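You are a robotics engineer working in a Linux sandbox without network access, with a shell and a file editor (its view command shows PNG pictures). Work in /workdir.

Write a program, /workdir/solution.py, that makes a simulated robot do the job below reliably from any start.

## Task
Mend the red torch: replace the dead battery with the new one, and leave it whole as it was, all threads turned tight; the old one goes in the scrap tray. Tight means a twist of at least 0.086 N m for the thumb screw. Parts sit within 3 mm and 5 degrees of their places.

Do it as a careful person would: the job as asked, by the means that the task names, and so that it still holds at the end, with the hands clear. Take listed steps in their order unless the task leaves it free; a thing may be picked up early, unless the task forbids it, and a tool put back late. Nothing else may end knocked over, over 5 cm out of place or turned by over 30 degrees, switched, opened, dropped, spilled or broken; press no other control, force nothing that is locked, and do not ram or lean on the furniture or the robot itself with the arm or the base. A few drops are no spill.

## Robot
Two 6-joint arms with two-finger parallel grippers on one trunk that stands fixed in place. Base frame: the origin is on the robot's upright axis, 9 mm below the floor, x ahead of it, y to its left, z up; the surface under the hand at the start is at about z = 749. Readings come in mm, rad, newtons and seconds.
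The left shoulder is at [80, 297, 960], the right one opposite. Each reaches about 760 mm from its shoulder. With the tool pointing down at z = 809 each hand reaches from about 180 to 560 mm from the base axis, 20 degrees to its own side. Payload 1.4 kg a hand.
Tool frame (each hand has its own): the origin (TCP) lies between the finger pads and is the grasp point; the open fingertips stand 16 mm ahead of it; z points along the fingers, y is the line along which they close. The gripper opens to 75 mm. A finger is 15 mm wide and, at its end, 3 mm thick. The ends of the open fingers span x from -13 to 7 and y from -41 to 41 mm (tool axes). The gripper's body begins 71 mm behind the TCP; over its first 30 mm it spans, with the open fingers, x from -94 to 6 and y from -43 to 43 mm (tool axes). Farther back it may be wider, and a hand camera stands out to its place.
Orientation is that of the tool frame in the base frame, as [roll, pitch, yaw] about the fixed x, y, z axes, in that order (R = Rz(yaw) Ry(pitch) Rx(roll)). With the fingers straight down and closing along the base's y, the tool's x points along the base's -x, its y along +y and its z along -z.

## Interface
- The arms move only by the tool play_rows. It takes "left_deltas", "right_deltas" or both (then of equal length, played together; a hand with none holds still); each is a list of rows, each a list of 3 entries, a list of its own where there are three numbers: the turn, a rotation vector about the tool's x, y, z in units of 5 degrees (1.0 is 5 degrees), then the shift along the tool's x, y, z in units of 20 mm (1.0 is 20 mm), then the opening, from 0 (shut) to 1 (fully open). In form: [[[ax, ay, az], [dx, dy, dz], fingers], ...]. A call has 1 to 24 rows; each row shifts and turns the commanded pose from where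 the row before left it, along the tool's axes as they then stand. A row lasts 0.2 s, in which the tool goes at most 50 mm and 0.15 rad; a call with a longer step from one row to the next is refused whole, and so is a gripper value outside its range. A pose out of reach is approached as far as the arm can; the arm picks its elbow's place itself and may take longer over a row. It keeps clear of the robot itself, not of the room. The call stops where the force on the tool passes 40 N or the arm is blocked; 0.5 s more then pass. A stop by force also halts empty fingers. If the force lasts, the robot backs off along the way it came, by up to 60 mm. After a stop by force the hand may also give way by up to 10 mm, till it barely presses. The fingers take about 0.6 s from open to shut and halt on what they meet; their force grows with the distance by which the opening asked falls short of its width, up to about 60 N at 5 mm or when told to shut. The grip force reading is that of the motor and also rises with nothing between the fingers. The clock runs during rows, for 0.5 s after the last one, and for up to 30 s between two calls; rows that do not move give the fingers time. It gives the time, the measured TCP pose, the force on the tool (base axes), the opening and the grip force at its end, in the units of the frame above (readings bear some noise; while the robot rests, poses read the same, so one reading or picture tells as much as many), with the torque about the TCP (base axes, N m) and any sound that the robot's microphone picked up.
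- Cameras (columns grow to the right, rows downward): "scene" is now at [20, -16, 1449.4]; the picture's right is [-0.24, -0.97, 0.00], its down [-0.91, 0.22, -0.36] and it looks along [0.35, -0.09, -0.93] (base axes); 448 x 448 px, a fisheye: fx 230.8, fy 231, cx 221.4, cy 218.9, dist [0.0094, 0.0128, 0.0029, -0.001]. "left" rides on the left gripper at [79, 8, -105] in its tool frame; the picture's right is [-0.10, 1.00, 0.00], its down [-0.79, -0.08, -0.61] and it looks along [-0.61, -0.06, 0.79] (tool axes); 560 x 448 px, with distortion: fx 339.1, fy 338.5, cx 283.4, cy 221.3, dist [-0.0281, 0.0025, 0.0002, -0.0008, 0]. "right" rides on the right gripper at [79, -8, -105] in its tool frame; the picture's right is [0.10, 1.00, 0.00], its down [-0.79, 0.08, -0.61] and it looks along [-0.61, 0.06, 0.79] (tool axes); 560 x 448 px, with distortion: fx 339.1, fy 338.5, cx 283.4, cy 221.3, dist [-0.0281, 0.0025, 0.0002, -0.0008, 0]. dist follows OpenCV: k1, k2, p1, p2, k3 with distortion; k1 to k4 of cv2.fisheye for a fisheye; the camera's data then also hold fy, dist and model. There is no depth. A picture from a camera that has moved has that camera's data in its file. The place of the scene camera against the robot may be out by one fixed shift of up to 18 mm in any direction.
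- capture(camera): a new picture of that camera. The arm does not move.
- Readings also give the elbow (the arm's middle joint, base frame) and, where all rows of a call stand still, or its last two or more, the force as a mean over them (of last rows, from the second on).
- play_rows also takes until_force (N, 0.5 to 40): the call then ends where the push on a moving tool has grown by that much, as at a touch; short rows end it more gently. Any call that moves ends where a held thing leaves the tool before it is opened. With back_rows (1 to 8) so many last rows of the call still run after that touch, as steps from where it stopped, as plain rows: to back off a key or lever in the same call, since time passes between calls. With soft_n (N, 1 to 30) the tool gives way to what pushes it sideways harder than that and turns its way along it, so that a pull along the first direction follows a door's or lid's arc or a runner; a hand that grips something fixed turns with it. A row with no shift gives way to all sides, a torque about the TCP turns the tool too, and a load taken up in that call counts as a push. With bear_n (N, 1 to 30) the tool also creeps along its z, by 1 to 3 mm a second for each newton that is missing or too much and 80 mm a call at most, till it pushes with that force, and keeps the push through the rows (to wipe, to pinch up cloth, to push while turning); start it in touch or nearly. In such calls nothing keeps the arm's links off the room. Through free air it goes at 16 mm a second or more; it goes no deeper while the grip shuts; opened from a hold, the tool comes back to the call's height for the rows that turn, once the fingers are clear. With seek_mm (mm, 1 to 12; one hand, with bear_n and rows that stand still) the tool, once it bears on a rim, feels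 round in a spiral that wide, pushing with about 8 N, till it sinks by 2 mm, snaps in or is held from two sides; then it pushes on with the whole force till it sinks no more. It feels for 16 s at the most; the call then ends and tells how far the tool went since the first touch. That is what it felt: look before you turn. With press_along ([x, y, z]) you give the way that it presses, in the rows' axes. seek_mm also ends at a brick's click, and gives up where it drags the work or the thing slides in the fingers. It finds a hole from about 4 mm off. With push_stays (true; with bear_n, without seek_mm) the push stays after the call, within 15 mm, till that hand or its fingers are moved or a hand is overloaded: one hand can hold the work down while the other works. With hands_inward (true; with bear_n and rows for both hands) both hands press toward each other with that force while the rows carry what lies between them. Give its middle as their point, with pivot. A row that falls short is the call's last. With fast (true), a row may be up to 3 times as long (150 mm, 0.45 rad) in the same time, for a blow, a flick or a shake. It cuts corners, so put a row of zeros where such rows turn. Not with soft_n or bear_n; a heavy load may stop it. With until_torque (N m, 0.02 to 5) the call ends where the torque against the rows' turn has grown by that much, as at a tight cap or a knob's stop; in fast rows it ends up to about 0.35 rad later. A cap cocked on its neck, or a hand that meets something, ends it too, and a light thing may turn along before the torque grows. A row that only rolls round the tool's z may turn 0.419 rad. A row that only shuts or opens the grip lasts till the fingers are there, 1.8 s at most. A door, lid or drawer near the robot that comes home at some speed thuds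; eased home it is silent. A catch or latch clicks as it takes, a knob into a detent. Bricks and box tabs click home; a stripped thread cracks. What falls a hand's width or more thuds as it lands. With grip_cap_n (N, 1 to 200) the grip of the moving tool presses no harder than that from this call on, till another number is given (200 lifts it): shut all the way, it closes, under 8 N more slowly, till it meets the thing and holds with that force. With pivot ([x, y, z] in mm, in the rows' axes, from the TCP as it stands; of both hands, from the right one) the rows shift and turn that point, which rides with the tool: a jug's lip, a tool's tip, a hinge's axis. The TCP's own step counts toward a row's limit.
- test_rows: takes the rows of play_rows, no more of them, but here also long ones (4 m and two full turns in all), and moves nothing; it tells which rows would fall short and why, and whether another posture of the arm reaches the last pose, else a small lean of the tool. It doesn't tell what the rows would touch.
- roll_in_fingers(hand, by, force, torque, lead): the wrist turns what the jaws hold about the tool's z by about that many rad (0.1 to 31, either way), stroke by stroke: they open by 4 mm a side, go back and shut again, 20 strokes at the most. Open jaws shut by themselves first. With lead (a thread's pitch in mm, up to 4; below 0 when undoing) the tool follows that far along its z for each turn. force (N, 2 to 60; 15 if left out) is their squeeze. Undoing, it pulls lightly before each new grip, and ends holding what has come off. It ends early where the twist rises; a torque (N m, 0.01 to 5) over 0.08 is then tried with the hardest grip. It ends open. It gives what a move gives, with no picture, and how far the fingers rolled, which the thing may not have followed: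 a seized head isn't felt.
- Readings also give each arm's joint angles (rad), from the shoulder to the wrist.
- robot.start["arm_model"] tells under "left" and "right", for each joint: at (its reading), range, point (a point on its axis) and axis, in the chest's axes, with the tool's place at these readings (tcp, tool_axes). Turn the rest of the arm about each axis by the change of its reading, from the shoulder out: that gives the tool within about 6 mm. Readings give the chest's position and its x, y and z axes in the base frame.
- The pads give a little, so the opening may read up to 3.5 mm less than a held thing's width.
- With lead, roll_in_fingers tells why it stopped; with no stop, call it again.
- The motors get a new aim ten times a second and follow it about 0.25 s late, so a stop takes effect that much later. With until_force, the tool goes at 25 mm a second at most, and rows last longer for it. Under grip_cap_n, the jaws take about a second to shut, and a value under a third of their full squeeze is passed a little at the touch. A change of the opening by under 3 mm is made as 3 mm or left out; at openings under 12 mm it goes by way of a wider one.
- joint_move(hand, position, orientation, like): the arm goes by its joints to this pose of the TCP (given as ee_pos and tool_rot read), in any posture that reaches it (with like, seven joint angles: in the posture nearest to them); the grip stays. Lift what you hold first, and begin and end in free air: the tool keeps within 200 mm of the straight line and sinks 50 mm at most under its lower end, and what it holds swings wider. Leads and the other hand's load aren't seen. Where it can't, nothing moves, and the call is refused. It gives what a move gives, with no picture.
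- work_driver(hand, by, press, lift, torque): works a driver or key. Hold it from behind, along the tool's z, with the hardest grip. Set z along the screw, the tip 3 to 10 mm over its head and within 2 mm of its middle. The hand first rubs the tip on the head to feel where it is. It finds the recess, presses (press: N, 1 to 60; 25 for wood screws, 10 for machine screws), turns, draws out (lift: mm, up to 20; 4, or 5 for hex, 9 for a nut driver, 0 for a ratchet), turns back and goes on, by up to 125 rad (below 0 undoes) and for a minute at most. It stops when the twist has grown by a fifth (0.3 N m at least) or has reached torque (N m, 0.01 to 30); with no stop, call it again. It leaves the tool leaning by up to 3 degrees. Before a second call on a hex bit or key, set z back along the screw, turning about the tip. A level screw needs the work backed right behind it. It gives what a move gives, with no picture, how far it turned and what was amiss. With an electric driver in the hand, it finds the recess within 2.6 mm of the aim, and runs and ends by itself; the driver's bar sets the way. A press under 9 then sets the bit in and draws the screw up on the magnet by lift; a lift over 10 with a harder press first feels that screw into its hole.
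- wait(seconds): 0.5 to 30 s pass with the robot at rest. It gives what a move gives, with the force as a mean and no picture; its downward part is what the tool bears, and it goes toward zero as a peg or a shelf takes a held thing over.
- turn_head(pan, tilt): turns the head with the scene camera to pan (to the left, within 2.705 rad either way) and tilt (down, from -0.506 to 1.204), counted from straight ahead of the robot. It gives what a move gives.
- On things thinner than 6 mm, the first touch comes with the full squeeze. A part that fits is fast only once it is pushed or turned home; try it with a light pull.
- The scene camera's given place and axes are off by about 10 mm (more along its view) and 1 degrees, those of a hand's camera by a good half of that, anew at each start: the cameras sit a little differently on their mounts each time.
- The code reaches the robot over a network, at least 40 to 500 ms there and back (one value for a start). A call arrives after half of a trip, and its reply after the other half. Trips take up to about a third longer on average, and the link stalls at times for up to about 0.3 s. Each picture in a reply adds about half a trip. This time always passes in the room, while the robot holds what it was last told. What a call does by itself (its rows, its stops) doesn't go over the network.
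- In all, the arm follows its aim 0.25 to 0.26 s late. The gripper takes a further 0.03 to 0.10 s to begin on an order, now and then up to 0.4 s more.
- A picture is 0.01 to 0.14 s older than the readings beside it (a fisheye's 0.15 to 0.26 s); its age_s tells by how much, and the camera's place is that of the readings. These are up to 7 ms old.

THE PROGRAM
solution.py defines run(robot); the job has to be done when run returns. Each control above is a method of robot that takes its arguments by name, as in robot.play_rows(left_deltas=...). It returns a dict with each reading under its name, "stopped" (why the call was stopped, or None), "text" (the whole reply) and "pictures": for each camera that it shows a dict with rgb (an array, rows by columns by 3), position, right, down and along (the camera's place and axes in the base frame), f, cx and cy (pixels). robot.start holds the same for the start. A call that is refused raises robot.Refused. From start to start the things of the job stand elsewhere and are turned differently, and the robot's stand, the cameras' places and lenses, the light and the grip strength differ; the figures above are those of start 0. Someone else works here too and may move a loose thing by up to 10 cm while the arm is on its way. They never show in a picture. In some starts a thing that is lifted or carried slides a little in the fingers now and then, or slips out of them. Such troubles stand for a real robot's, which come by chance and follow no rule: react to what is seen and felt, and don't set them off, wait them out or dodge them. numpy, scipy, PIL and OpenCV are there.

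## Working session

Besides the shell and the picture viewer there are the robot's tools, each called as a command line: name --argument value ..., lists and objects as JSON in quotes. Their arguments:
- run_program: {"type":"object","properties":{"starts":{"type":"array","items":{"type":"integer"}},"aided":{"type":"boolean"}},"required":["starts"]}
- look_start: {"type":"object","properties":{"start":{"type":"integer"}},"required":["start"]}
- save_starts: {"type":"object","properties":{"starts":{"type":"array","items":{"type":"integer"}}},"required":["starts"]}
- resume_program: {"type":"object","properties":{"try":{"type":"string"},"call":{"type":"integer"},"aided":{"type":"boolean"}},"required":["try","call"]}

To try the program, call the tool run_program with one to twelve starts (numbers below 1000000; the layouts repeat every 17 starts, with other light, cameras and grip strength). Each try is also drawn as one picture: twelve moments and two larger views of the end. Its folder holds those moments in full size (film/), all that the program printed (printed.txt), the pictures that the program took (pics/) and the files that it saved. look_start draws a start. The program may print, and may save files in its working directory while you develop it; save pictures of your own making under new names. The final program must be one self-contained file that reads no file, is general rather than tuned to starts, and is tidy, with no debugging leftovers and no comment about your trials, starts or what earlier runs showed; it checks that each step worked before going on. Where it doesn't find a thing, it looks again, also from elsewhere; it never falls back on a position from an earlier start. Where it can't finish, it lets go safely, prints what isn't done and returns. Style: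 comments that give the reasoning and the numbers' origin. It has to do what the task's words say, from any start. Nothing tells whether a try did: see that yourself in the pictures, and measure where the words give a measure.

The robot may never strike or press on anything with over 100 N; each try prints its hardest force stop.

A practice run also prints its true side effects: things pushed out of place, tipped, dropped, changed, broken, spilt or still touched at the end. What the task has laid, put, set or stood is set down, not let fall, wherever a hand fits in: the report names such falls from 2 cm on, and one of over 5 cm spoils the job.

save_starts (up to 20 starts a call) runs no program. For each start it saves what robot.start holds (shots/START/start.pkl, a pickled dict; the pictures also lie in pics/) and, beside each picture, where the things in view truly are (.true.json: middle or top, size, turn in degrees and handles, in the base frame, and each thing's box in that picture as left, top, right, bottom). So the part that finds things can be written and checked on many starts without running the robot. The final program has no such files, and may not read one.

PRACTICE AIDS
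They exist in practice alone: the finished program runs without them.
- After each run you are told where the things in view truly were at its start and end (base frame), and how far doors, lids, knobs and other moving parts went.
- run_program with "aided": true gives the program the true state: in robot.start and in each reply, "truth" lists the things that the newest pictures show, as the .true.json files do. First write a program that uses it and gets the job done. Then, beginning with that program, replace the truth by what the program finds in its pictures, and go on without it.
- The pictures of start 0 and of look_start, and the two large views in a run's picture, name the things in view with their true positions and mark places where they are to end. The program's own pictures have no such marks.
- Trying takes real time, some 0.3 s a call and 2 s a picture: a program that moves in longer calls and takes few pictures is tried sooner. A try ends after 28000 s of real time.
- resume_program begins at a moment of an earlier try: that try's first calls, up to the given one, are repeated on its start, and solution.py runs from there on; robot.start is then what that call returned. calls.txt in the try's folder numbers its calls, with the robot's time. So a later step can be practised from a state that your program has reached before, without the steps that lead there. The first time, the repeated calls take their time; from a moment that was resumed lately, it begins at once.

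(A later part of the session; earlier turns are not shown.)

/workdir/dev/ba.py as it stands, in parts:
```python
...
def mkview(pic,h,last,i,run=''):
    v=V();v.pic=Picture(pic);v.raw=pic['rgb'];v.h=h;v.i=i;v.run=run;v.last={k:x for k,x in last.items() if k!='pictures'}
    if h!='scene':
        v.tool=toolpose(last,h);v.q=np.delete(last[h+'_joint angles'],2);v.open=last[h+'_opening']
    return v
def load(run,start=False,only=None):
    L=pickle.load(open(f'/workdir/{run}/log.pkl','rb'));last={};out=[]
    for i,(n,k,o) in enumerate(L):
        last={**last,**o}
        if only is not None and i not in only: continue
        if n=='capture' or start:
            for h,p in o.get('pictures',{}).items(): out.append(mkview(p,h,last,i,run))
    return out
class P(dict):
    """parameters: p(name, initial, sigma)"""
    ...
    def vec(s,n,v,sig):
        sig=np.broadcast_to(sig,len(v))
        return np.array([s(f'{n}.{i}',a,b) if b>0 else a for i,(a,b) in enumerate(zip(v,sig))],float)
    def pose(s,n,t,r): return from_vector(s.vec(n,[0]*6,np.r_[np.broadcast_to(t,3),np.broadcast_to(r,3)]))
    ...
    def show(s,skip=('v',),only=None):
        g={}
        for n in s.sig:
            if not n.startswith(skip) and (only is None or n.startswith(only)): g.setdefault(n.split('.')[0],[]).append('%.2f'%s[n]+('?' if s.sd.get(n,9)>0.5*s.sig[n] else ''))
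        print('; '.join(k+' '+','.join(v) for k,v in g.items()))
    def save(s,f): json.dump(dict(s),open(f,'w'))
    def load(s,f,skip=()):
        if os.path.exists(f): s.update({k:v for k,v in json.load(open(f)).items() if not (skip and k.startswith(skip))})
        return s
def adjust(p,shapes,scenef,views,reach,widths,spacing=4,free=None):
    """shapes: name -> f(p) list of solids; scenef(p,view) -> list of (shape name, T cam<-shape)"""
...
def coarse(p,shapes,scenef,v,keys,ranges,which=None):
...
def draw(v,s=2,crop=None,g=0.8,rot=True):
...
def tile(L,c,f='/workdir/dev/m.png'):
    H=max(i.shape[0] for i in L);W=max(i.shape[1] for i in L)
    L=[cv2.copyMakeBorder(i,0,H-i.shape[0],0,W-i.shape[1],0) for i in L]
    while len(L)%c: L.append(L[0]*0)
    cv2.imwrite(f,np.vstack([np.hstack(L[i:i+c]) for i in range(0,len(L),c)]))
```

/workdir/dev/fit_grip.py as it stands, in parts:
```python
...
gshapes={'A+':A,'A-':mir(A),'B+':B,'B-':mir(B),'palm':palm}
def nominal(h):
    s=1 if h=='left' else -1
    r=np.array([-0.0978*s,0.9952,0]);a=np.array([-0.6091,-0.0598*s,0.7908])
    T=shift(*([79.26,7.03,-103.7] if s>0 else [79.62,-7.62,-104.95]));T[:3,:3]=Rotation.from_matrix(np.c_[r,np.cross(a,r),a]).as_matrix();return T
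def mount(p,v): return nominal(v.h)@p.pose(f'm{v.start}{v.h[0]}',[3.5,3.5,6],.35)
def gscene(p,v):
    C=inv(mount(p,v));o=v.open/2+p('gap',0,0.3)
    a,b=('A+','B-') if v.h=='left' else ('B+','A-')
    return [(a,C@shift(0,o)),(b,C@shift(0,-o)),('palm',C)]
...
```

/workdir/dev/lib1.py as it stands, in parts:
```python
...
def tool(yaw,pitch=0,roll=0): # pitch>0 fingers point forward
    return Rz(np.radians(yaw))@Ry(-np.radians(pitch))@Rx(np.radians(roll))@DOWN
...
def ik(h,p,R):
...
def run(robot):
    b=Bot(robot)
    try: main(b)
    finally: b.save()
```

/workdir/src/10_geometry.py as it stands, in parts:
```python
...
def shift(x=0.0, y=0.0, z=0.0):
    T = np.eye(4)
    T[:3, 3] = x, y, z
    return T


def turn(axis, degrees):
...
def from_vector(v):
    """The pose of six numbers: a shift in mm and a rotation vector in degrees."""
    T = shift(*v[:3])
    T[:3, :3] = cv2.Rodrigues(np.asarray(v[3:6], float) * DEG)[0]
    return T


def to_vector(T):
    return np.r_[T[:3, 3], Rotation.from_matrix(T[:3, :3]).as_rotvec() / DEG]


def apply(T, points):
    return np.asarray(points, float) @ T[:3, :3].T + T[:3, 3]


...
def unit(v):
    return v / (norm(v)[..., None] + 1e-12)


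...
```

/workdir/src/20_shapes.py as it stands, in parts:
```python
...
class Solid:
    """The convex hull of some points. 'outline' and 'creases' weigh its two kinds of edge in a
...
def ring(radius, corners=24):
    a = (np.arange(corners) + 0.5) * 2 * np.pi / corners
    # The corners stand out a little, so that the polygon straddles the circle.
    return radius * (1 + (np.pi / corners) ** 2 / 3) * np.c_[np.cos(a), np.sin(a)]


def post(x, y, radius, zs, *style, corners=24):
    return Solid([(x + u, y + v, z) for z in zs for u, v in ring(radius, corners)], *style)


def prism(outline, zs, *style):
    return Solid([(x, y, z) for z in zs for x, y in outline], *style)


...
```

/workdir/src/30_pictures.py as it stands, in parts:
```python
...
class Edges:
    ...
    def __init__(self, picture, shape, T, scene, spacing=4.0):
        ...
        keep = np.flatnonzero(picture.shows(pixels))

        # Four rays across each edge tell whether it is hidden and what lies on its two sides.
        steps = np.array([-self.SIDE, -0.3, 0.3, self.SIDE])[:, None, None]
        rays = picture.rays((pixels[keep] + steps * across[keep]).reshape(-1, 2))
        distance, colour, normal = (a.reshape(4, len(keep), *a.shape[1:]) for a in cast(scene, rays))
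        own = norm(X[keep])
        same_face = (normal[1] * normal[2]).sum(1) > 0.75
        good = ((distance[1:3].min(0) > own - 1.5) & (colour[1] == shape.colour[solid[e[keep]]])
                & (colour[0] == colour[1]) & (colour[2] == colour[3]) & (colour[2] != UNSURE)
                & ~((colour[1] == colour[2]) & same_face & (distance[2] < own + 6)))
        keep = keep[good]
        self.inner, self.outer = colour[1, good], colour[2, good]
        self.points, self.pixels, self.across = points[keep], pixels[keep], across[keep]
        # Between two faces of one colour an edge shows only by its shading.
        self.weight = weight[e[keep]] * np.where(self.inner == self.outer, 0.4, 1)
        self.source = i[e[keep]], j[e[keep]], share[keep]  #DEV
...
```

View /workdir/dev/m.png

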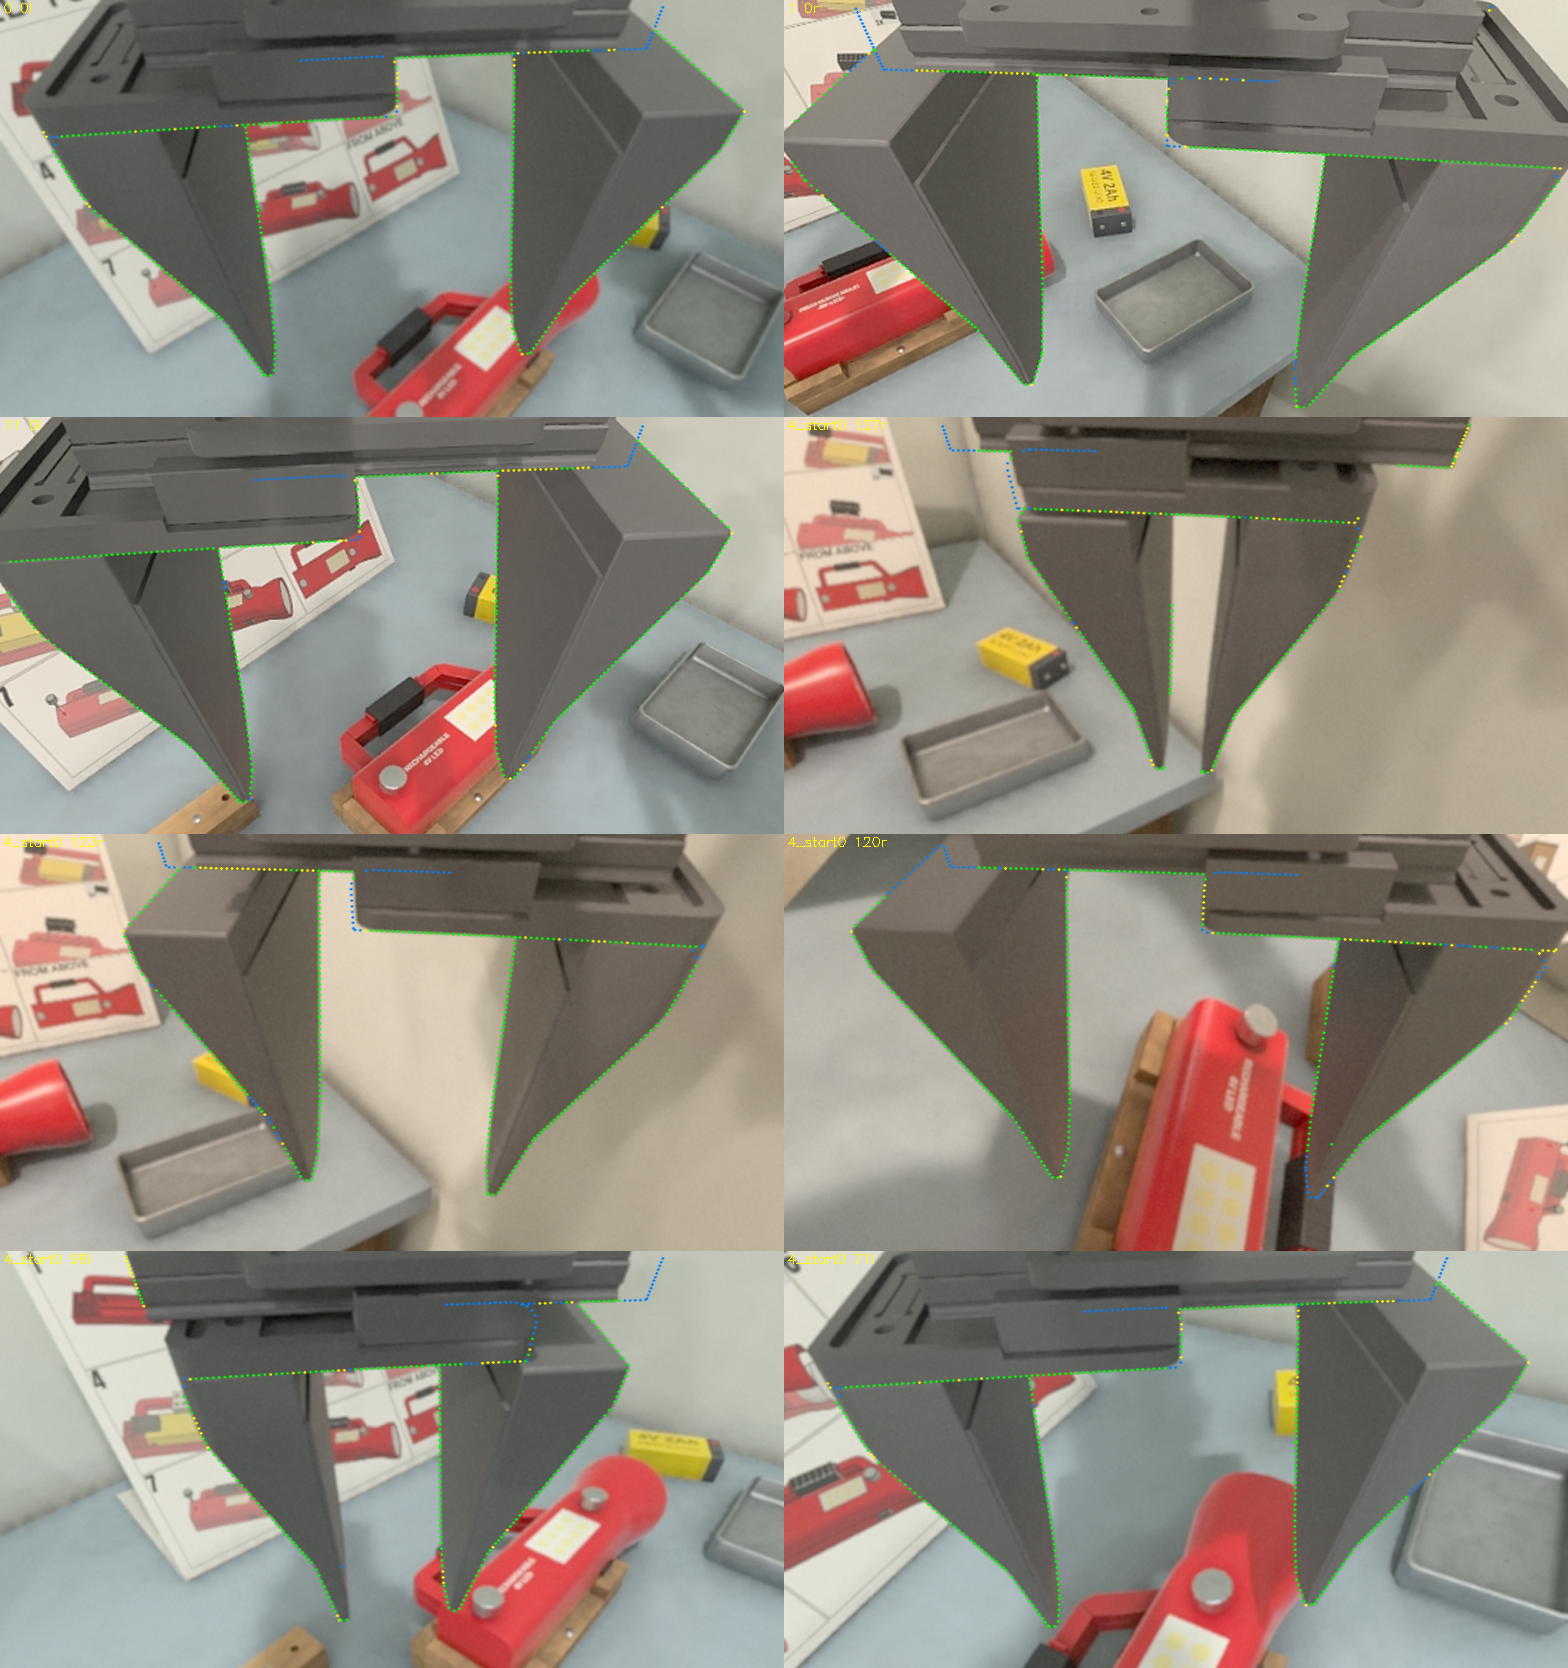

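```bash
cd /workdir/dev && cat > models.py <<'E'
from ba import *
import fit_grip as G
gp=P().load('/workdir/dev/grip.json')
def occ(f):
    so=[Solid(s.points+0.7*np.sign(s.points-s.points.mean(0)),UNSURE,0,0) for s in f(gp)]
    return lambda p:so
shapes={k:occ(f) for k,f in G.gshapes.items()}
def hand(v): return G.gscene(gp,v)
pm=np.array([-1,1])
def section(x,w,h,r,n=7):
    a=np.linspace(0,np.pi/2,n)
    return [(x,s*(w-r+r*np.cos(t)),h-r+r*np.sin(t)) for s in (-1,1) for t in a]+[(x,-w,0),(x,w,0)]
def shell(p):
    w,h,r=p('w',25),p('h',30),p('r',9,3);xs=p.vec('xs',[-114,42,56,98,114],[0,5,5,5,0]);R=p('R',39,1);nk=p.vec('neck',[26.5,28.5,24],3)
    S=[section(xs[0],w,h,r),section(xs[1],w,h,r),section(xs[2],*nk),section(xs[3],*[p('R2',38.5,1)]*3),section(xs[4],R,R,R)]
    out=[Solid(a+b,RED,1,0) for a,b in zip(S,S[1:])];out[0].creases=1
    hz=[0,p('hz',9)];y0,y1=p.vec('hy',[56,68],1);a0,a1=p.vec('hr',[-98,-86],3);b0,b1=p.vec('hr2',[-95,-83],3);c0,c1=p.vec('hf',[22,37],4);d0,d1=p.vec('hf2',[3,12],4)
    out+=[prism([(a0,24),(a1,24),(b1,y0),(b1-2,y1),(b0,y1-5)],hz,RED,1,1),box([b1-2,d1-5],[y0,y1],hz,RED,1,1),prism([(c0,24),(c1,24),(d1+1,y1-3),(d1-5,y1),(d0,y0)],hz,RED,1,1)]
    return out
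def cover(p):
    h=p('h',30);cx=p('clipX',-36.3)
    return shell(p)+[box(p.vec('win',[-31,25],2),pm*p('winY',15),[h-1,h+0.1],PALE)]+[box(cx+s*np.array([26.5,29]),[56,68],[0,13],RED,0,0) for s in pm]
def flip(L): return [Solid(s.points*[1,1,-1],s.colour,s.outline,s.creases) for s in L]
def body(p): return flip(shell(p))+[box([16,36],[-28,-20],[-12,-3],UNSURE,0,0),Solid([(x,u,v) for x in (108,112) for u,v in ring(35)],UNSURE,0,0)]
def screw(p): return [post(0,0,p('scR',9,.5),[0,p('scH',10,1)],METAL,1,0.5),post(0,0,2.5,[-35,0],METAL,1,0,corners=12)]
def clip(p): return [box(pm*p('clipL',26,1),pm*p('clipW',9,1),p.vec('clipZ',[-7,15],1),DARK,1,0.5)]
def battery(p):
    x=p.vec('bx',[-46,33,45],2);w=pm*p('bw',22,1);z=[0,p('bh',30,1)]
    return [box(x[:2],w,z,YELLOW,1,1),box(x[1:],w,z,DARK,1,0)]
def block(p):
    h=p('blH',28,4);d=p('blD',25,3)
    return [box(pm*p('blL',40,4),pm*p('blW',15,3),[0,h],WOOD,1,1)]+[post(s*d,0,p('blR',3,1),[h-1,h+.1],SHADE,2,0,corners=16) for s in pm]
def cradle(p):
    x=p.vec('crX',[-125,42],4);w=p('crW',36,3);z=p.vec('crZ',[-30,-18],3)
    out=[box(x,pm*w,[-40,z[0]],WOOD,1,1)]
    for s in pm: out+=[box([x[0],p('crA',-85,5)],[s*p('crI',26),s*w],z,WOOD,1,1),box([p('crB',5,5),x[1]],[s*p('crI',26),s*w],z,WOOD,1,1)]
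    return out+[box([x[0],p('crC',-115)],pm*26,z,WOOD,1,1)]
shapes.update(cover=cover,body=body,screw=screw,clip=clip,battery=battery,block=block,cradle=cradle)
E
cat > fit_torch.py <<'E'
from models import *
TORCH=shift(442,164,789)@turn('z',-51)@shift(0,-14.5,0)
def true_tool(p,v): return v.tool@p.pose(f'v{v.run[5:8]}_{v.i}',8,3)
def scene(p,v):
    C=inv(true_tool(p,v)@G.mount(gp,v));T=C@TORCH;h=p('h',30)+p('scZ',0.5,1)
    return hand(v)+[('cover',T),('body',T),('clip',T@shift(p('clipX',-36.3),p('clipY',62,1))),('screw',T@shift(p('sx0',-102.2),p('sy0',0,.3),h)),('screw',T@shift(p('sx1',40),p('sy1',0,.3),h)),
      ('battery',C@shift(600,-52,749)@turn('z',-117)@p.pose('bat',[1,1,.3],[0,0,1])),('block',T@shift(-200,62,-40)@p.pose('blk',[15,15,.3],[0,0,5])),('cradle',T)]
if __name__=='__main__':
    views=[v for v in load('runs/004_start0') if v.open>70 or v.i in (96,125)]
    for v in views: v.start='0'
    p=P().load('/workdir/dev/torch.json')
    for v in views:
        k=f'v{v.run[5:8]}_{v.i}'
        if k+'.0' not in p:
            scene(p,v);r=np.arange(-10,10.1,2)
            coarse(p,shapes,scene,v,[k+f'.{i}' for i in range(3)],[r,r,r[::2]],('cover','screw','clip'))
    for reach,w in ((20,[10,8,6]),(14,[6,4,3])): adjust(p,shapes,scene,views,reach,w,free=('v','blk'))
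    for reach,w in ((12,[6,4,3]),(8,[3,2,2]),(6,[2,2,1.5]),(4,[1.5,1,1])): adjust(p,shapes,scene,views,reach,w)
    p.show();p.save('/workdir/dev/torch.json')
    tile([draw(views[i],1.5,(0,0,560,300)) for i in (0,2,6,13,16,19,22,28)],2)
E
time python3 fit_torch.py
```

```text
reach 20 n 15012 wrms 2.149 meanW 0.576
reach 14 n 14937 wrms 1.264 meanW 0.495
reach 12 n 15018 wrms 0.645 meanW 0.723
reach 8 n 15689 wrms 0.455 meanW 0.724
reach 6 n 15851 wrms 0.363 meanW 0.718
reach 4 n 15847 wrms 0.286 meanW 0.670
h 27.85; scZ 3.26; clipX -35.92; clipY 61.90; sx0 -101.85; sy0 -0.12; sx1 40.01; sy1 -0.03; bat 0.31?,-0.23,0.25?,-0.76; blk -8.96,32.77,-0.11?,-0.05; w 27.89; r 10.75; xs 46.33,66.87,100.12; R 38.68; neck 29.43,29.42,25.49?; R2 38.64; hz 8.97; hy 56.05,67.56; hr -100.38,-87.94; hr2 -98.34,-86.06; hf 26.41,49.08; hf2 7.49,23.21; win -32.28,24.30; winY 15.26; scR 8.86; scH 9.16; clipL 25.86; clipW 8.82; clipZ -7.79,13.14; bx -45.45,33.13,45.56; bw 22.24; bh 28.20; blH 29.40; blD 24.92; blL 39.74; blW 14.84; blR 2.50; crX -125.86,44.05; crW 40.66; crZ -24.06,-10.89; crA -83.77; crI 29.55; crB 5.90; crC -114.56
real	0m25.254s
user	0m25.612s
sys	0m0.401s
```

View /workdir/dev/m.png

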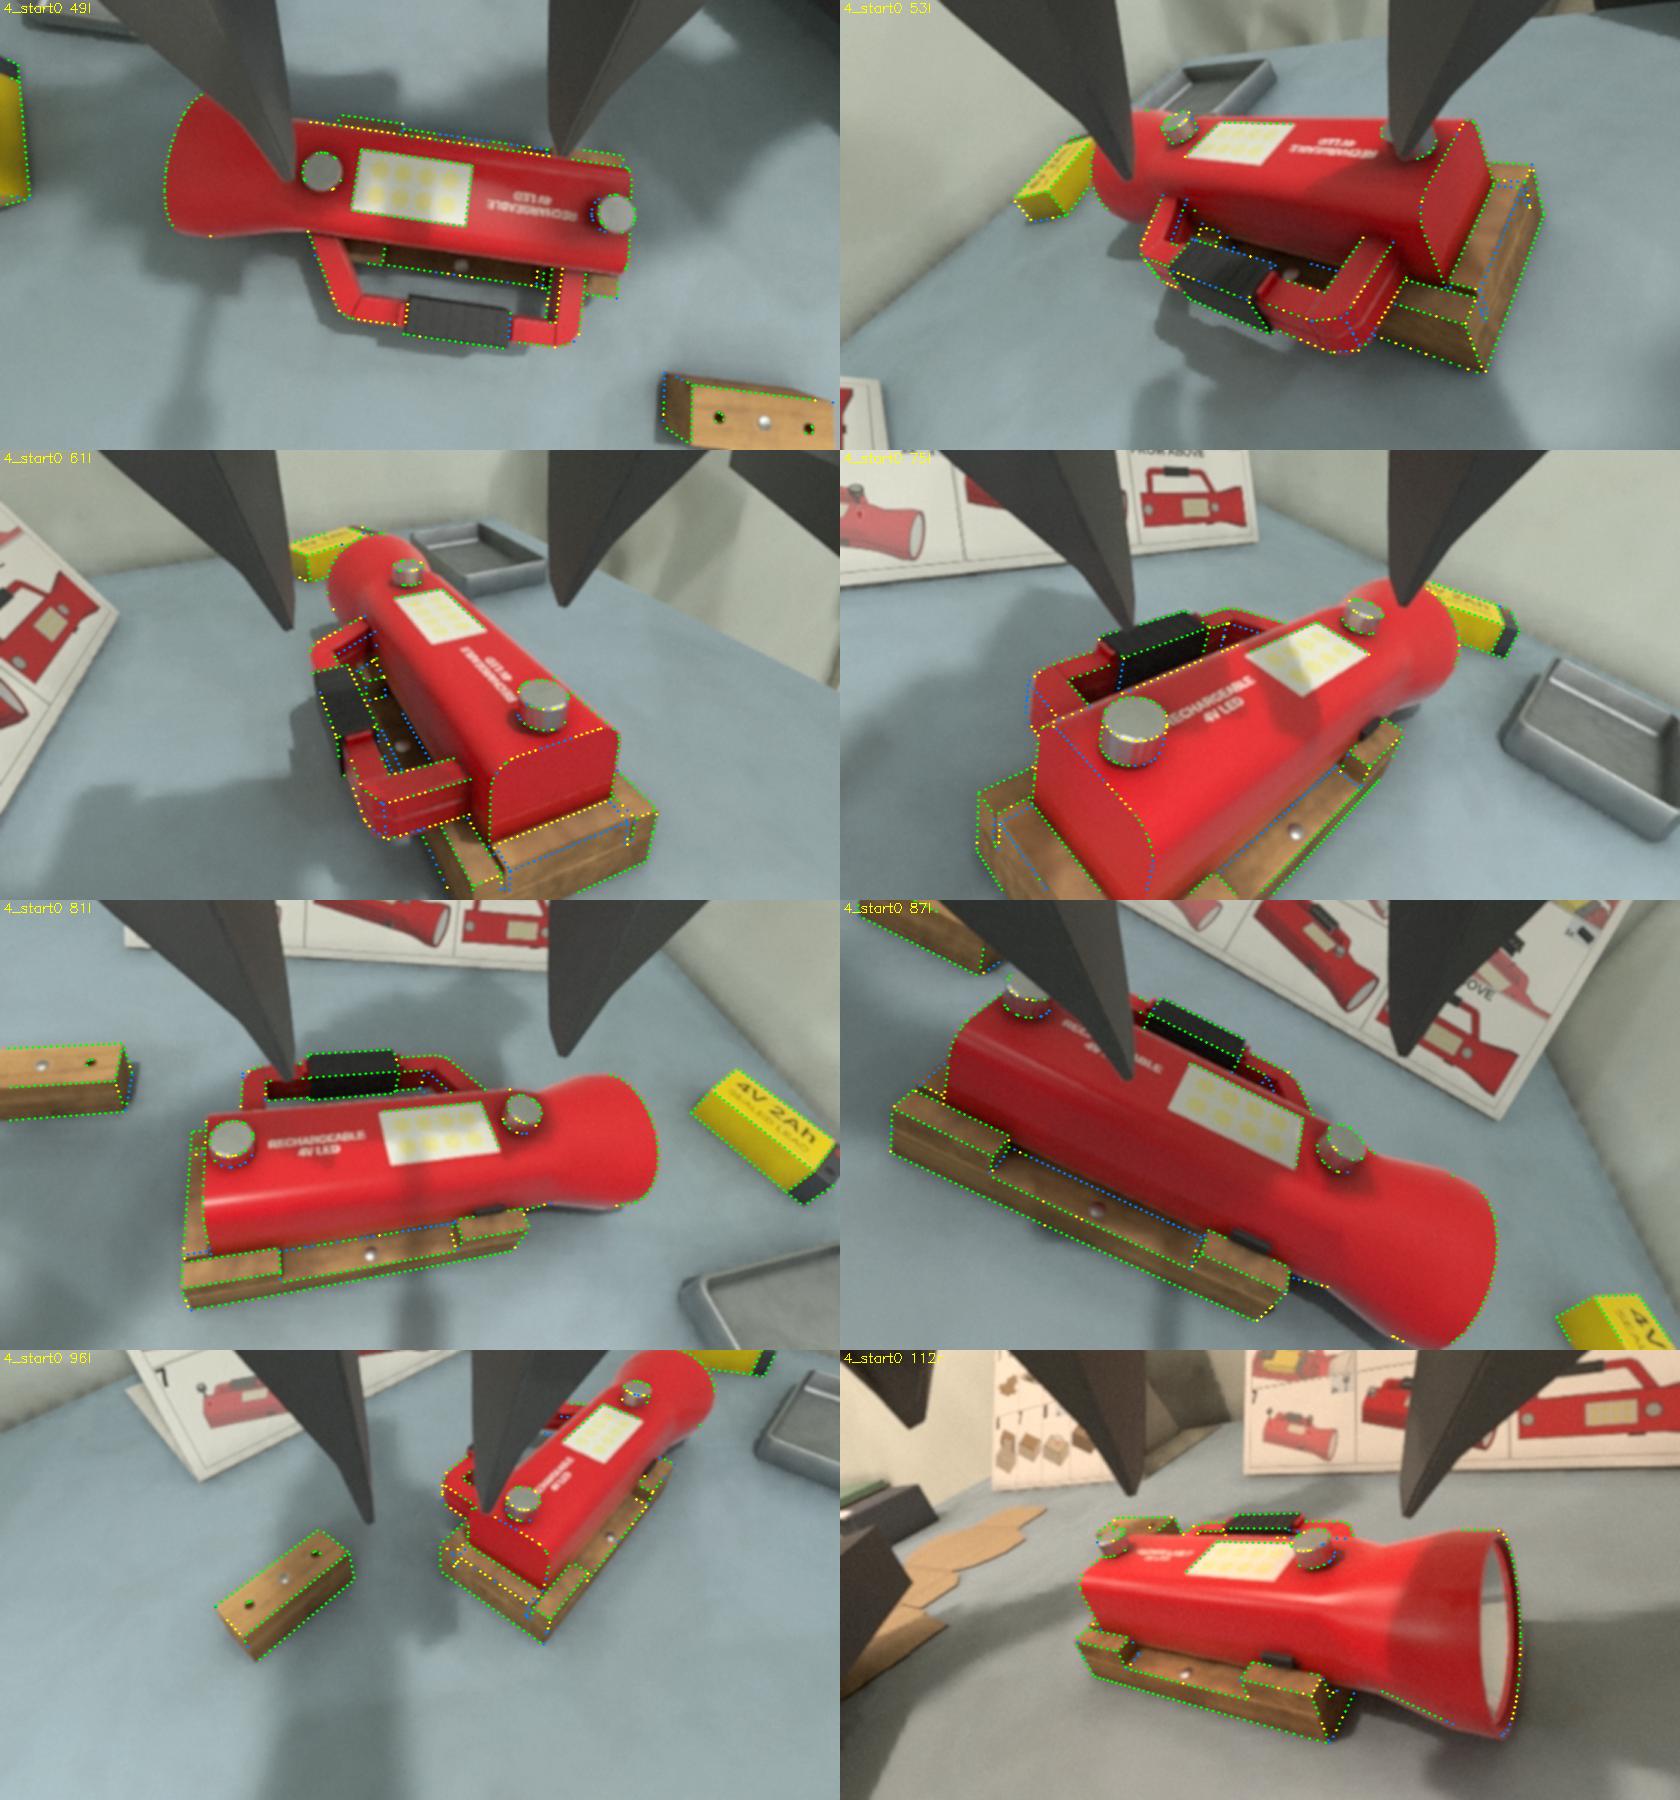

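```bash
cd /workdir/dev && python3 - <<'E'
f='../src/30_pictures.py';s=open(f).read()
s=s.replace("""        good = ((distance[1:3].min(0) > own - 1.5) & (colour""","""        slack = 1 + 0.002 * own / (np.abs((normal[1:3] * unit(X[keep])).sum(-1)) + 0.01)
        good = ((distance[1:3] > own - slack).all(0) & (colour""")
open(f,'w').write(s)
E
python3 fit_torch.py | tail -2
cat > kin1.py <<'E'
from fit_torch import *
views=[v for v in load('runs/004_start0') if v.open>70 or v.i in (96,125)]
p=P().load('/workdir/dev/torch.json')
for v in views:
    D=true_tool(p,v)
    d=to_vector(inv(v.tool)@D);R=v.tool[:3,:3];az=turn('z',np.degrees(v.q[0])*(1 if v.h=='left' else -1))[:3,:3]
    print(v.h[0],v.q,'tool',d.round(1),'base',(R@d[:3]).round(1),'arm',(az@R@d[3:]).round(1))
E
python3 kin1.py
```

```text
reach 4 n 18766 wrms 0.312 meanW 0.643
h 27.70; clipX -35.92; w 27.96; r 11.72; xs 49.39,66.27,101.03; R 38.55; neck 31.64,31.51,33.86; R2 38.78; hz 8.94; hy 56.04,67.49; hr -100.50,-88.00; hr2 -98.24,-86.08; hf 33.45,49.00; hf2 13.99,23.18; win -32.27,24.28; winY 15.23; scR 8.81; scH 9.23; clipL 25.84; clipW 8.85; clipZ -7.87,13.01; bx -45.40,33.11,45.52; bw 22.26; bh 28.15; blH 29.35; blD 24.92; blL 39.83; blW 14.86; blR 2.56; crX -125.86,44.04; crW 40.72; crZ -24.14,-11.10; crA -83.77; crI 29.54; crB 5.91; crC -114.40; scZ 3.22; clipY 61.91; sx0 -101.86; sy0 -0.11; sx1 39.99; sy1 -0.06; bat 0.30?,-0.48,0.28?,-0.88; blk -9.05,32.91,-0.24?,-0.09
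l [ 0.65  0.42  1.6   1.11  1.97 -1.53] tool [0.4 1.8 1.  0.6 1.2 2.9] base [ 2.  -0.5 -0.7] arm [ 1.2  1.8 -2.3]
l [ 0.5  -0.04  2.34  0.34  1.71 -1.58] tool [-0.5 -0.7  1.9  1.   0.9  2.9] base [ 0.2 -0.4 -2. ] arm [ 2.2  1.4 -2. ]
l [-0.04  0.08  2.24  0.48  1.05 -1.68] tool [-0.3 -0.5  2.6  1.2  1.   2.3] base [ 0.3 -1.5 -2.2] arm [ 1.9 -0.2 -2. ]
l [ 0.72  0.41  1.8   0.81  2.07 -1.05] tool [ 0.3  2.2  0.4 -0.2  1.3  3. ] base [ 2.2 -0.1  0.4] arm [ 1.5  1.9 -2.2]
l [ 0.4   0.2   1.97  0.68  1.58 -1.06] tool [-0.2  0.   1.8  0.7  1.   2.8] base [ 0.5 -0.3 -1.7] arm [ 1.3  1.1 -2.5]
l [ 0.27  0.07  2.25  0.32  1.36 -0.92] tool [ 1.4 -0.3  2.1  0.3  1.4  2.7] base [ 0.3  0.4 -2.5] arm [ 2.2  0.5 -2. ]
l [-0.07  0.19  1.97  0.79  1.06 -1.15] tool [0.6 0.2 1.8 0.2 1.4 2.2] base [ 0.3 -0.3 -1.8] arm [ 1.6 -0.4 -2. ]
l [ 0.02  0.42  1.57  1.11  1.13 -0.98] tool [ 0.   1.3  1.6 -0.1  1.4  2.2] base [ 1.1 -0.  -1.7] arm [ 1.3 -0.3 -2.2]
l [ 0.17  0.12  2.01  0.73  1.28 -0.59] tool [ 1.4  0.9  2.5 -0.4  1.4  2.5] base [ 0.2  0.8 -2.9] arm [ 1.8  0.2 -2.2]
l [ 0.3   0.59  1.26  1.26  1.52 -0.31] tool [-0.7  1.9  0.7 -1.1  0.8  2.5] base [ 1.6  1.1 -0.7] arm [ 1.3  0.3 -2.5]
l [ 0.22  0.72  1.21  1.26  1.45 -0.22] tool [-1.7  1.1  1.4 -1.4  0.6  2.5] base [ 1.9  0.1 -1.6] arm [ 1.4 -0.  -2.6]
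l [0.41 0.8  1.05 1.38 1.64 0.15] tool [-2.1  1.1  1.6 -1.4  0.   2.7] base [ 2.2  0.7 -1.7] arm [ 1.1  0.4 -2.8]
l [0.72 0.45 1.68 0.95 2.16 0.7 ] tool [-1.   2.6  2.1 -1.3 -0.7  3. ] base [ 1.6  3.1 -0.3] arm [ 1.6  1.9 -2.3]
l [0.13 0.01 2.29 0.34 1.31 0.21] tool [ 2.1  1.9  2.7 -0.9  0.7  2.4] base [-0.6  0.8 -3.8] arm [ 1.9  0.2 -1.9]
l [0.74 0.72 1.3  1.33 2.24 1.21] tool [-3.1  0.7  2.  -0.6 -1.6  2.6] base [2.9 2.4 0.2] arm [ 1.3  1.6 -2.4]
l [0.18 0.49 1.43 1.16 1.46 0.63] tool [-0.2  2.2  2.2 -1.4 -0.5  2.4] base [-0.6  1.8 -2.5] arm [ 1.6  0.2 -2.4]
l [0.29 0.15 1.83 0.92 1.52 0.89] tool [-0.3  3.7  3.2 -1.2 -0.6  2.6] base [-1.   2.8 -3.9] arm [ 1.8  0.4 -2.2]
l [0.55 0.27 1.92 0.68 1.99 1.25] tool [-1.   3.3  2.6 -0.6 -1.1  3. ] base [-0.4  3.7 -2.3] arm [ 1.9  1.4 -2.2]
l [0.19 0.14 2.02 0.63 1.41 1.18] tool [ 0.1  4.1  3.7 -1.  -0.9  2.7] base [-2.1  1.3 -4.9] arm [ 2.1  0.2 -2.2]
l [0.39 0.01 2.25 0.38 1.69 1.45] tool [-1.3  4.6  3.2 -0.6 -1.1  2.9] base [-1.4  3.  -4.7] arm [ 2.4  0.8 -1.9]
l [ 0.12 -0.    2.13  0.66  1.29  1.53] tool [-0.9  4.3  3.4 -0.7 -1.3  2.7] base [-2.8  0.4 -4.8] arm [ 2.1 -0.2 -2.1]
l [0.24 0.07 2.31 0.27 1.53 1.76] tool [-2.3  3.9  3.4 -0.4 -1.3  2.6] base [-1.7  1.9 -5.1] arm [ 2.3  0.5 -1.8]
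l [ 0.01 -0.19  2.12  1.04  1.57  0.01] tool [ 0.2  1.9  2.  -0.8  0.3  2.6] base [ 0.1  1.9 -2. ] arm [ 1.3  0.3 -2.5]
r [0.91 0.52 1.43 0.71 1.66 1.57] tool [ 2.6 -2.  -0.7 -1.2  0.1 -0.1] base [-3.3  0.  -0.5] arm [-0.  -1.2  0.2]
r [1.11 1.   0.77 1.06 2.11 1.36] tool [ 4.1  0.2  1.2 -0.6  0.2  0.4] base [-2.4  1.6 -3.2] arm [ 0.3 -0.6  0. ]
r [1.04 0.54 1.6  0.36 1.93 0.84] tool [ 4.7  2.5 -1.  -0.8 -0.4 -0.1] base [-4.7  2.2 -1.5] arm [-0.  -0.7  0.4]
r [1.15 0.93 0.91 0.98 2.19 0.84] tool [ 3.3  2.9  1.6 -0.6 -0.   0.4] base [-2.   2.2 -3.7] arm [ 0.4 -0.6  0. ]
r [0.82 0.76 1.05 0.86 1.43 0.18] tool [ 1.7  3.   0.8 -0.4 -1.3 -0.4] base [-3.   1.7 -0.8] arm [ 0.  -1.4  0.2]
r [ 0.61  0.92  0.88  1.04  1.02 -0.36] tool [ 1.   2.4  0.6  0.3 -1.3 -0.6] base [-2.6  0.6 -0. ] arm [ 0.2 -1.4 -0.2]
r [ 0.76  0.97  0.8   0.91  1.24 -0.46] tool [ 0.4  1.5  0.5  0.2 -1.2 -0.2] base [-1.5  0.3 -0.6] arm [ 0.4 -1.1  0. ]
r [ 0.93  0.58  1.53  0.4   1.58 -0.58] tool [-1.   4.1  0.9  0.1 -0.9 -0.1] base [-3.6  1.9 -1.5] arm [ 0.3 -0.8  0.4]
r [ 0.66  0.67  1.32  0.74  1.19 -1.13] tool [-2.8  2.6 -0.6  0.9 -0.9 -0.4] base [-3.3  1.4  1.3] arm [ 0.4 -1.3  0.1]
r [ 1.08  0.91  1.06  0.82  1.94 -1.31] tool [-4.8  2.6  1.2  0.5 -0.6  0.3] base [-4.1  2.  -3.3] arm [ 0.4 -0.7  0.1]
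r [ 0.22 -0.15  2.07  1.05  1.62  0.2 ] tool [ 2.4  4.2  0.3 -0.6 -1.6  0. ] base [-2.3  4.2 -0.8] arm [ 0.2 -1.7  0.1]
```

```bash
cd /workdir/dev && cat > kin2.py <<'E'
from fit_torch import *
from scipy.optimize import least_squares
import lib1
def frames(h,q):
    s=1 if h=='left' else -1;q=np.degrees(q)
    T=shift(60,300*s,960)@turn('z',-s*q[0]);F=[T]
    T=T@shift(20)@turn('y',q[1]);F.append(T)
    T=T@shift(0,0,264)@turn('y',q[2]-90);F.append(T)
    T=T@shift(245,0,60)@turn('y',q[3]-90);F.append(T)
    T=T@shift(0,0,-74)@turn('x',s*(q[4]-90));F.append(T)
    T=T@turn('z',s*q[5]);F.append(T)
    F.append(T@shift(-44,0,-166.33)@turn('y',180));return F
def torque(h,q):
    s=1 if h=='left' else -1;F=frames(h,q)
    C=[(1,1.4,apply(F[1],[0,0,132])),(2,1.0,apply(F[2],[120,0,50])),(3,.45,apply(F[3],[30,0,-50])),(4,.4,apply(F[4],[0,0,0])),(5,.7,apply(F[5],[-5,0,-70]))]
    ax=[-s*F[0][:3,2],F[1][:3,1],F[2][:3,1],F[3][:3,1],s*F[4][:3,0],s*F[5][:3,2]]
    return np.array([sum(np.cross(c-F[j][:3,3],[0,0,-9.81*m])@ax[j] for k,m,c in C if k>=j) for j in range(6)])/1000
if __name__=='__main__':
  views=[v for v in load('runs/004_start0') if v.open>70 or v.i in (96,125)]
  L=pickle.load(open('/workdir/runs/004_start0/log.pkl','rb'))
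  p=P().load('/workdir/dev/torch.json')
  for v in views:
    v.T=true_tool(p,v);v.q2=lib1.ik(v.h,v.tool[:3,3],v.tool[:3,:3]);v.tau=torque(v.h,v.q)
    v.dq=np.sign(v.q-np.delete(L[v.i-3][2].get(v.h+'_joint angles',L[v.i-2][2].get(v.h+'_joint angles')),2))
    v.Tc=v.pic.stated@inv(G.nominal(v.h));v.q3=lib1.ik(v.h,v.Tc[:3,3],v.Tc[:3,:3])
  print('q vs ik(pose)',np.degrees(np.std([v.q-v.q2 for v in views],0)),'cam',np.degrees(np.std([v.q3-v.q2 for v in views],0)))
  print('cam vs pose',np.std([to_vector(inv(v.tool)@v.Tc) for v in views],0),'fk vs pose',np.std([to_vector(inv(v.tool)@frames(v.h,v.q)[-1]) for v in views],0))
  for src in ('q','q2','q3'):
   for use in ('o','og','ogb','ogm','ogbm'):
    def res(x,full=False):
        r=[]
        for v in views:
            y=x[6+24*(v.h=='right'):][:24]
            q=getattr(v,src)+DEG*(y[:6]+y[6:12]*v.tau*('g' in use)+y[12:18]*v.dq*('b' in use))
            T=TORCH@from_vector(x[:6])@inv(TORCH)@frames(v.h,q)[-1]@from_vector(y[18:]*('m' in use))
            r.append(to_vector(inv(T)@v.T))
        if full: return np.array(r)
        return np.r_[(np.array(r)/[.3,.3,.3,.08,.08,.08]).ravel(),x/np.r_[1,1,1,.1,.1,.5,np.tile(np.repeat([3,.5,.2,.5],6),2)]]
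    x=least_squares(res,np.zeros(54)).x;print(src,use,res(x,1).std(0))
    if src=='q2' and use in ('o','og','ogbm'): print(x.reshape(-1,6))
E
python3 kin2.py
```

```text
q vs ik(pose) [0.04 0.04 0.06 0.07 0.06 0.06] cam [0.05 0.07 0.13 0.1  0.08 0.06]
cam vs pose [0.27 0.31 0.29 0.07 0.07 0.05] fk vs pose [0.31 0.25 0.24 0.06 0.07 0.07]
q o [0.64 0.85 0.55 0.22 0.2  0.11]
q og [0.6  0.8  0.44 0.2  0.14 0.1 ]
q ogb [0.43 0.77 0.38 0.19 0.13 0.11]
q ogm [0.54 0.66 0.42 0.18 0.12 0.1 ]
q ogbm [0.39 0.62 0.36 0.16 0.11 0.1 ]
q2 o [0.66 0.75 0.55 0.21 0.19 0.11]
[[ 7.26 -2.08  4.05  0.49 -0.31 -1.11]
 [-0.43  0.32  0.93 -0.14  1.09 -1.96]
 [-0.   -0.   -0.   -0.   -0.    0.  ]
 [ 0.    0.   -0.   -0.    0.    0.  ]
 [-0.    0.   -0.   -0.   -0.   -0.  ]
 [ 0.63  0.51  0.4  -1.52 -0.87 -0.33]
 [ 0.    0.    0.    0.    0.    0.  ]
 [ 0.    0.    0.    0.    0.    0.  ]
 [ 0.    0.    0.    0.    0.    0.  ]]
q2 og [0.59 0.68 0.45 0.19 0.13 0.1 ]
[[ 7.03 -0.7   1.5   0.62 -0.32 -1.04]
 [-0.31 -0.12  0.45  0.32  1.   -1.91]
 [ 0.    0.03  0.    0.66  0.55 -0.22]
 [-0.    0.   -0.    0.    0.   -0.  ]
 [-0.    0.    0.    0.   -0.    0.  ]
 [ 0.63 -0.37 -1.4  -1.08 -0.86 -0.26]
 [-0.    0.05  0.27  0.3   0.53  0.18]
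 [ 0.    0.    0.    0.    0.    0.  ]
 [ 0.    0.    0.    0.    0.    0.  ]]
q2 ogb [0.42 0.65 0.42 0.19 0.12 0.1 ]
q2 ogm [0.52 0.55 0.43 0.17 0.11 0.1 ]
q2 ogbm [0.35 0.5  0.42 0.16 0.11 0.09]
[[ 5.43 -1.09  1.26  0.59 -0.28 -0.91]
 [-0.22  0.01 -0.49  0.59  1.1  -1.74]
 [ 0.    0.04  0.11  0.6   0.74 -0.19]
 [-0.07 -0.01  0.04  0.02 -0.   -0.04]
 [-0.83 -0.2   0.77  0.18 -0.13  0.2 ]
 [ 0.48 -0.26 -0.41 -1.19 -0.83 -0.17]
 [-0.    0.05  0.1   0.38  0.9   0.07]
 [-0.1  -0.08 -0.05  0.02 -0.07 -0.04]
 [-0.78  0.23 -0.91  0.03 -0.18 -0.18]]
q3 o [0.65 0.8  0.48 0.18 0.17 0.11]
q3 og [0.62 0.72 0.4  0.17 0.11 0.1 ]
q3 ogb [0.47 0.63 0.37 0.17 0.09 0.09]
q3 ogm [0.54 0.59 0.37 0.14 0.09 0.1 ]
q3 ogbm [0.4  0.5  0.36 0.13 0.08 0.08]
```

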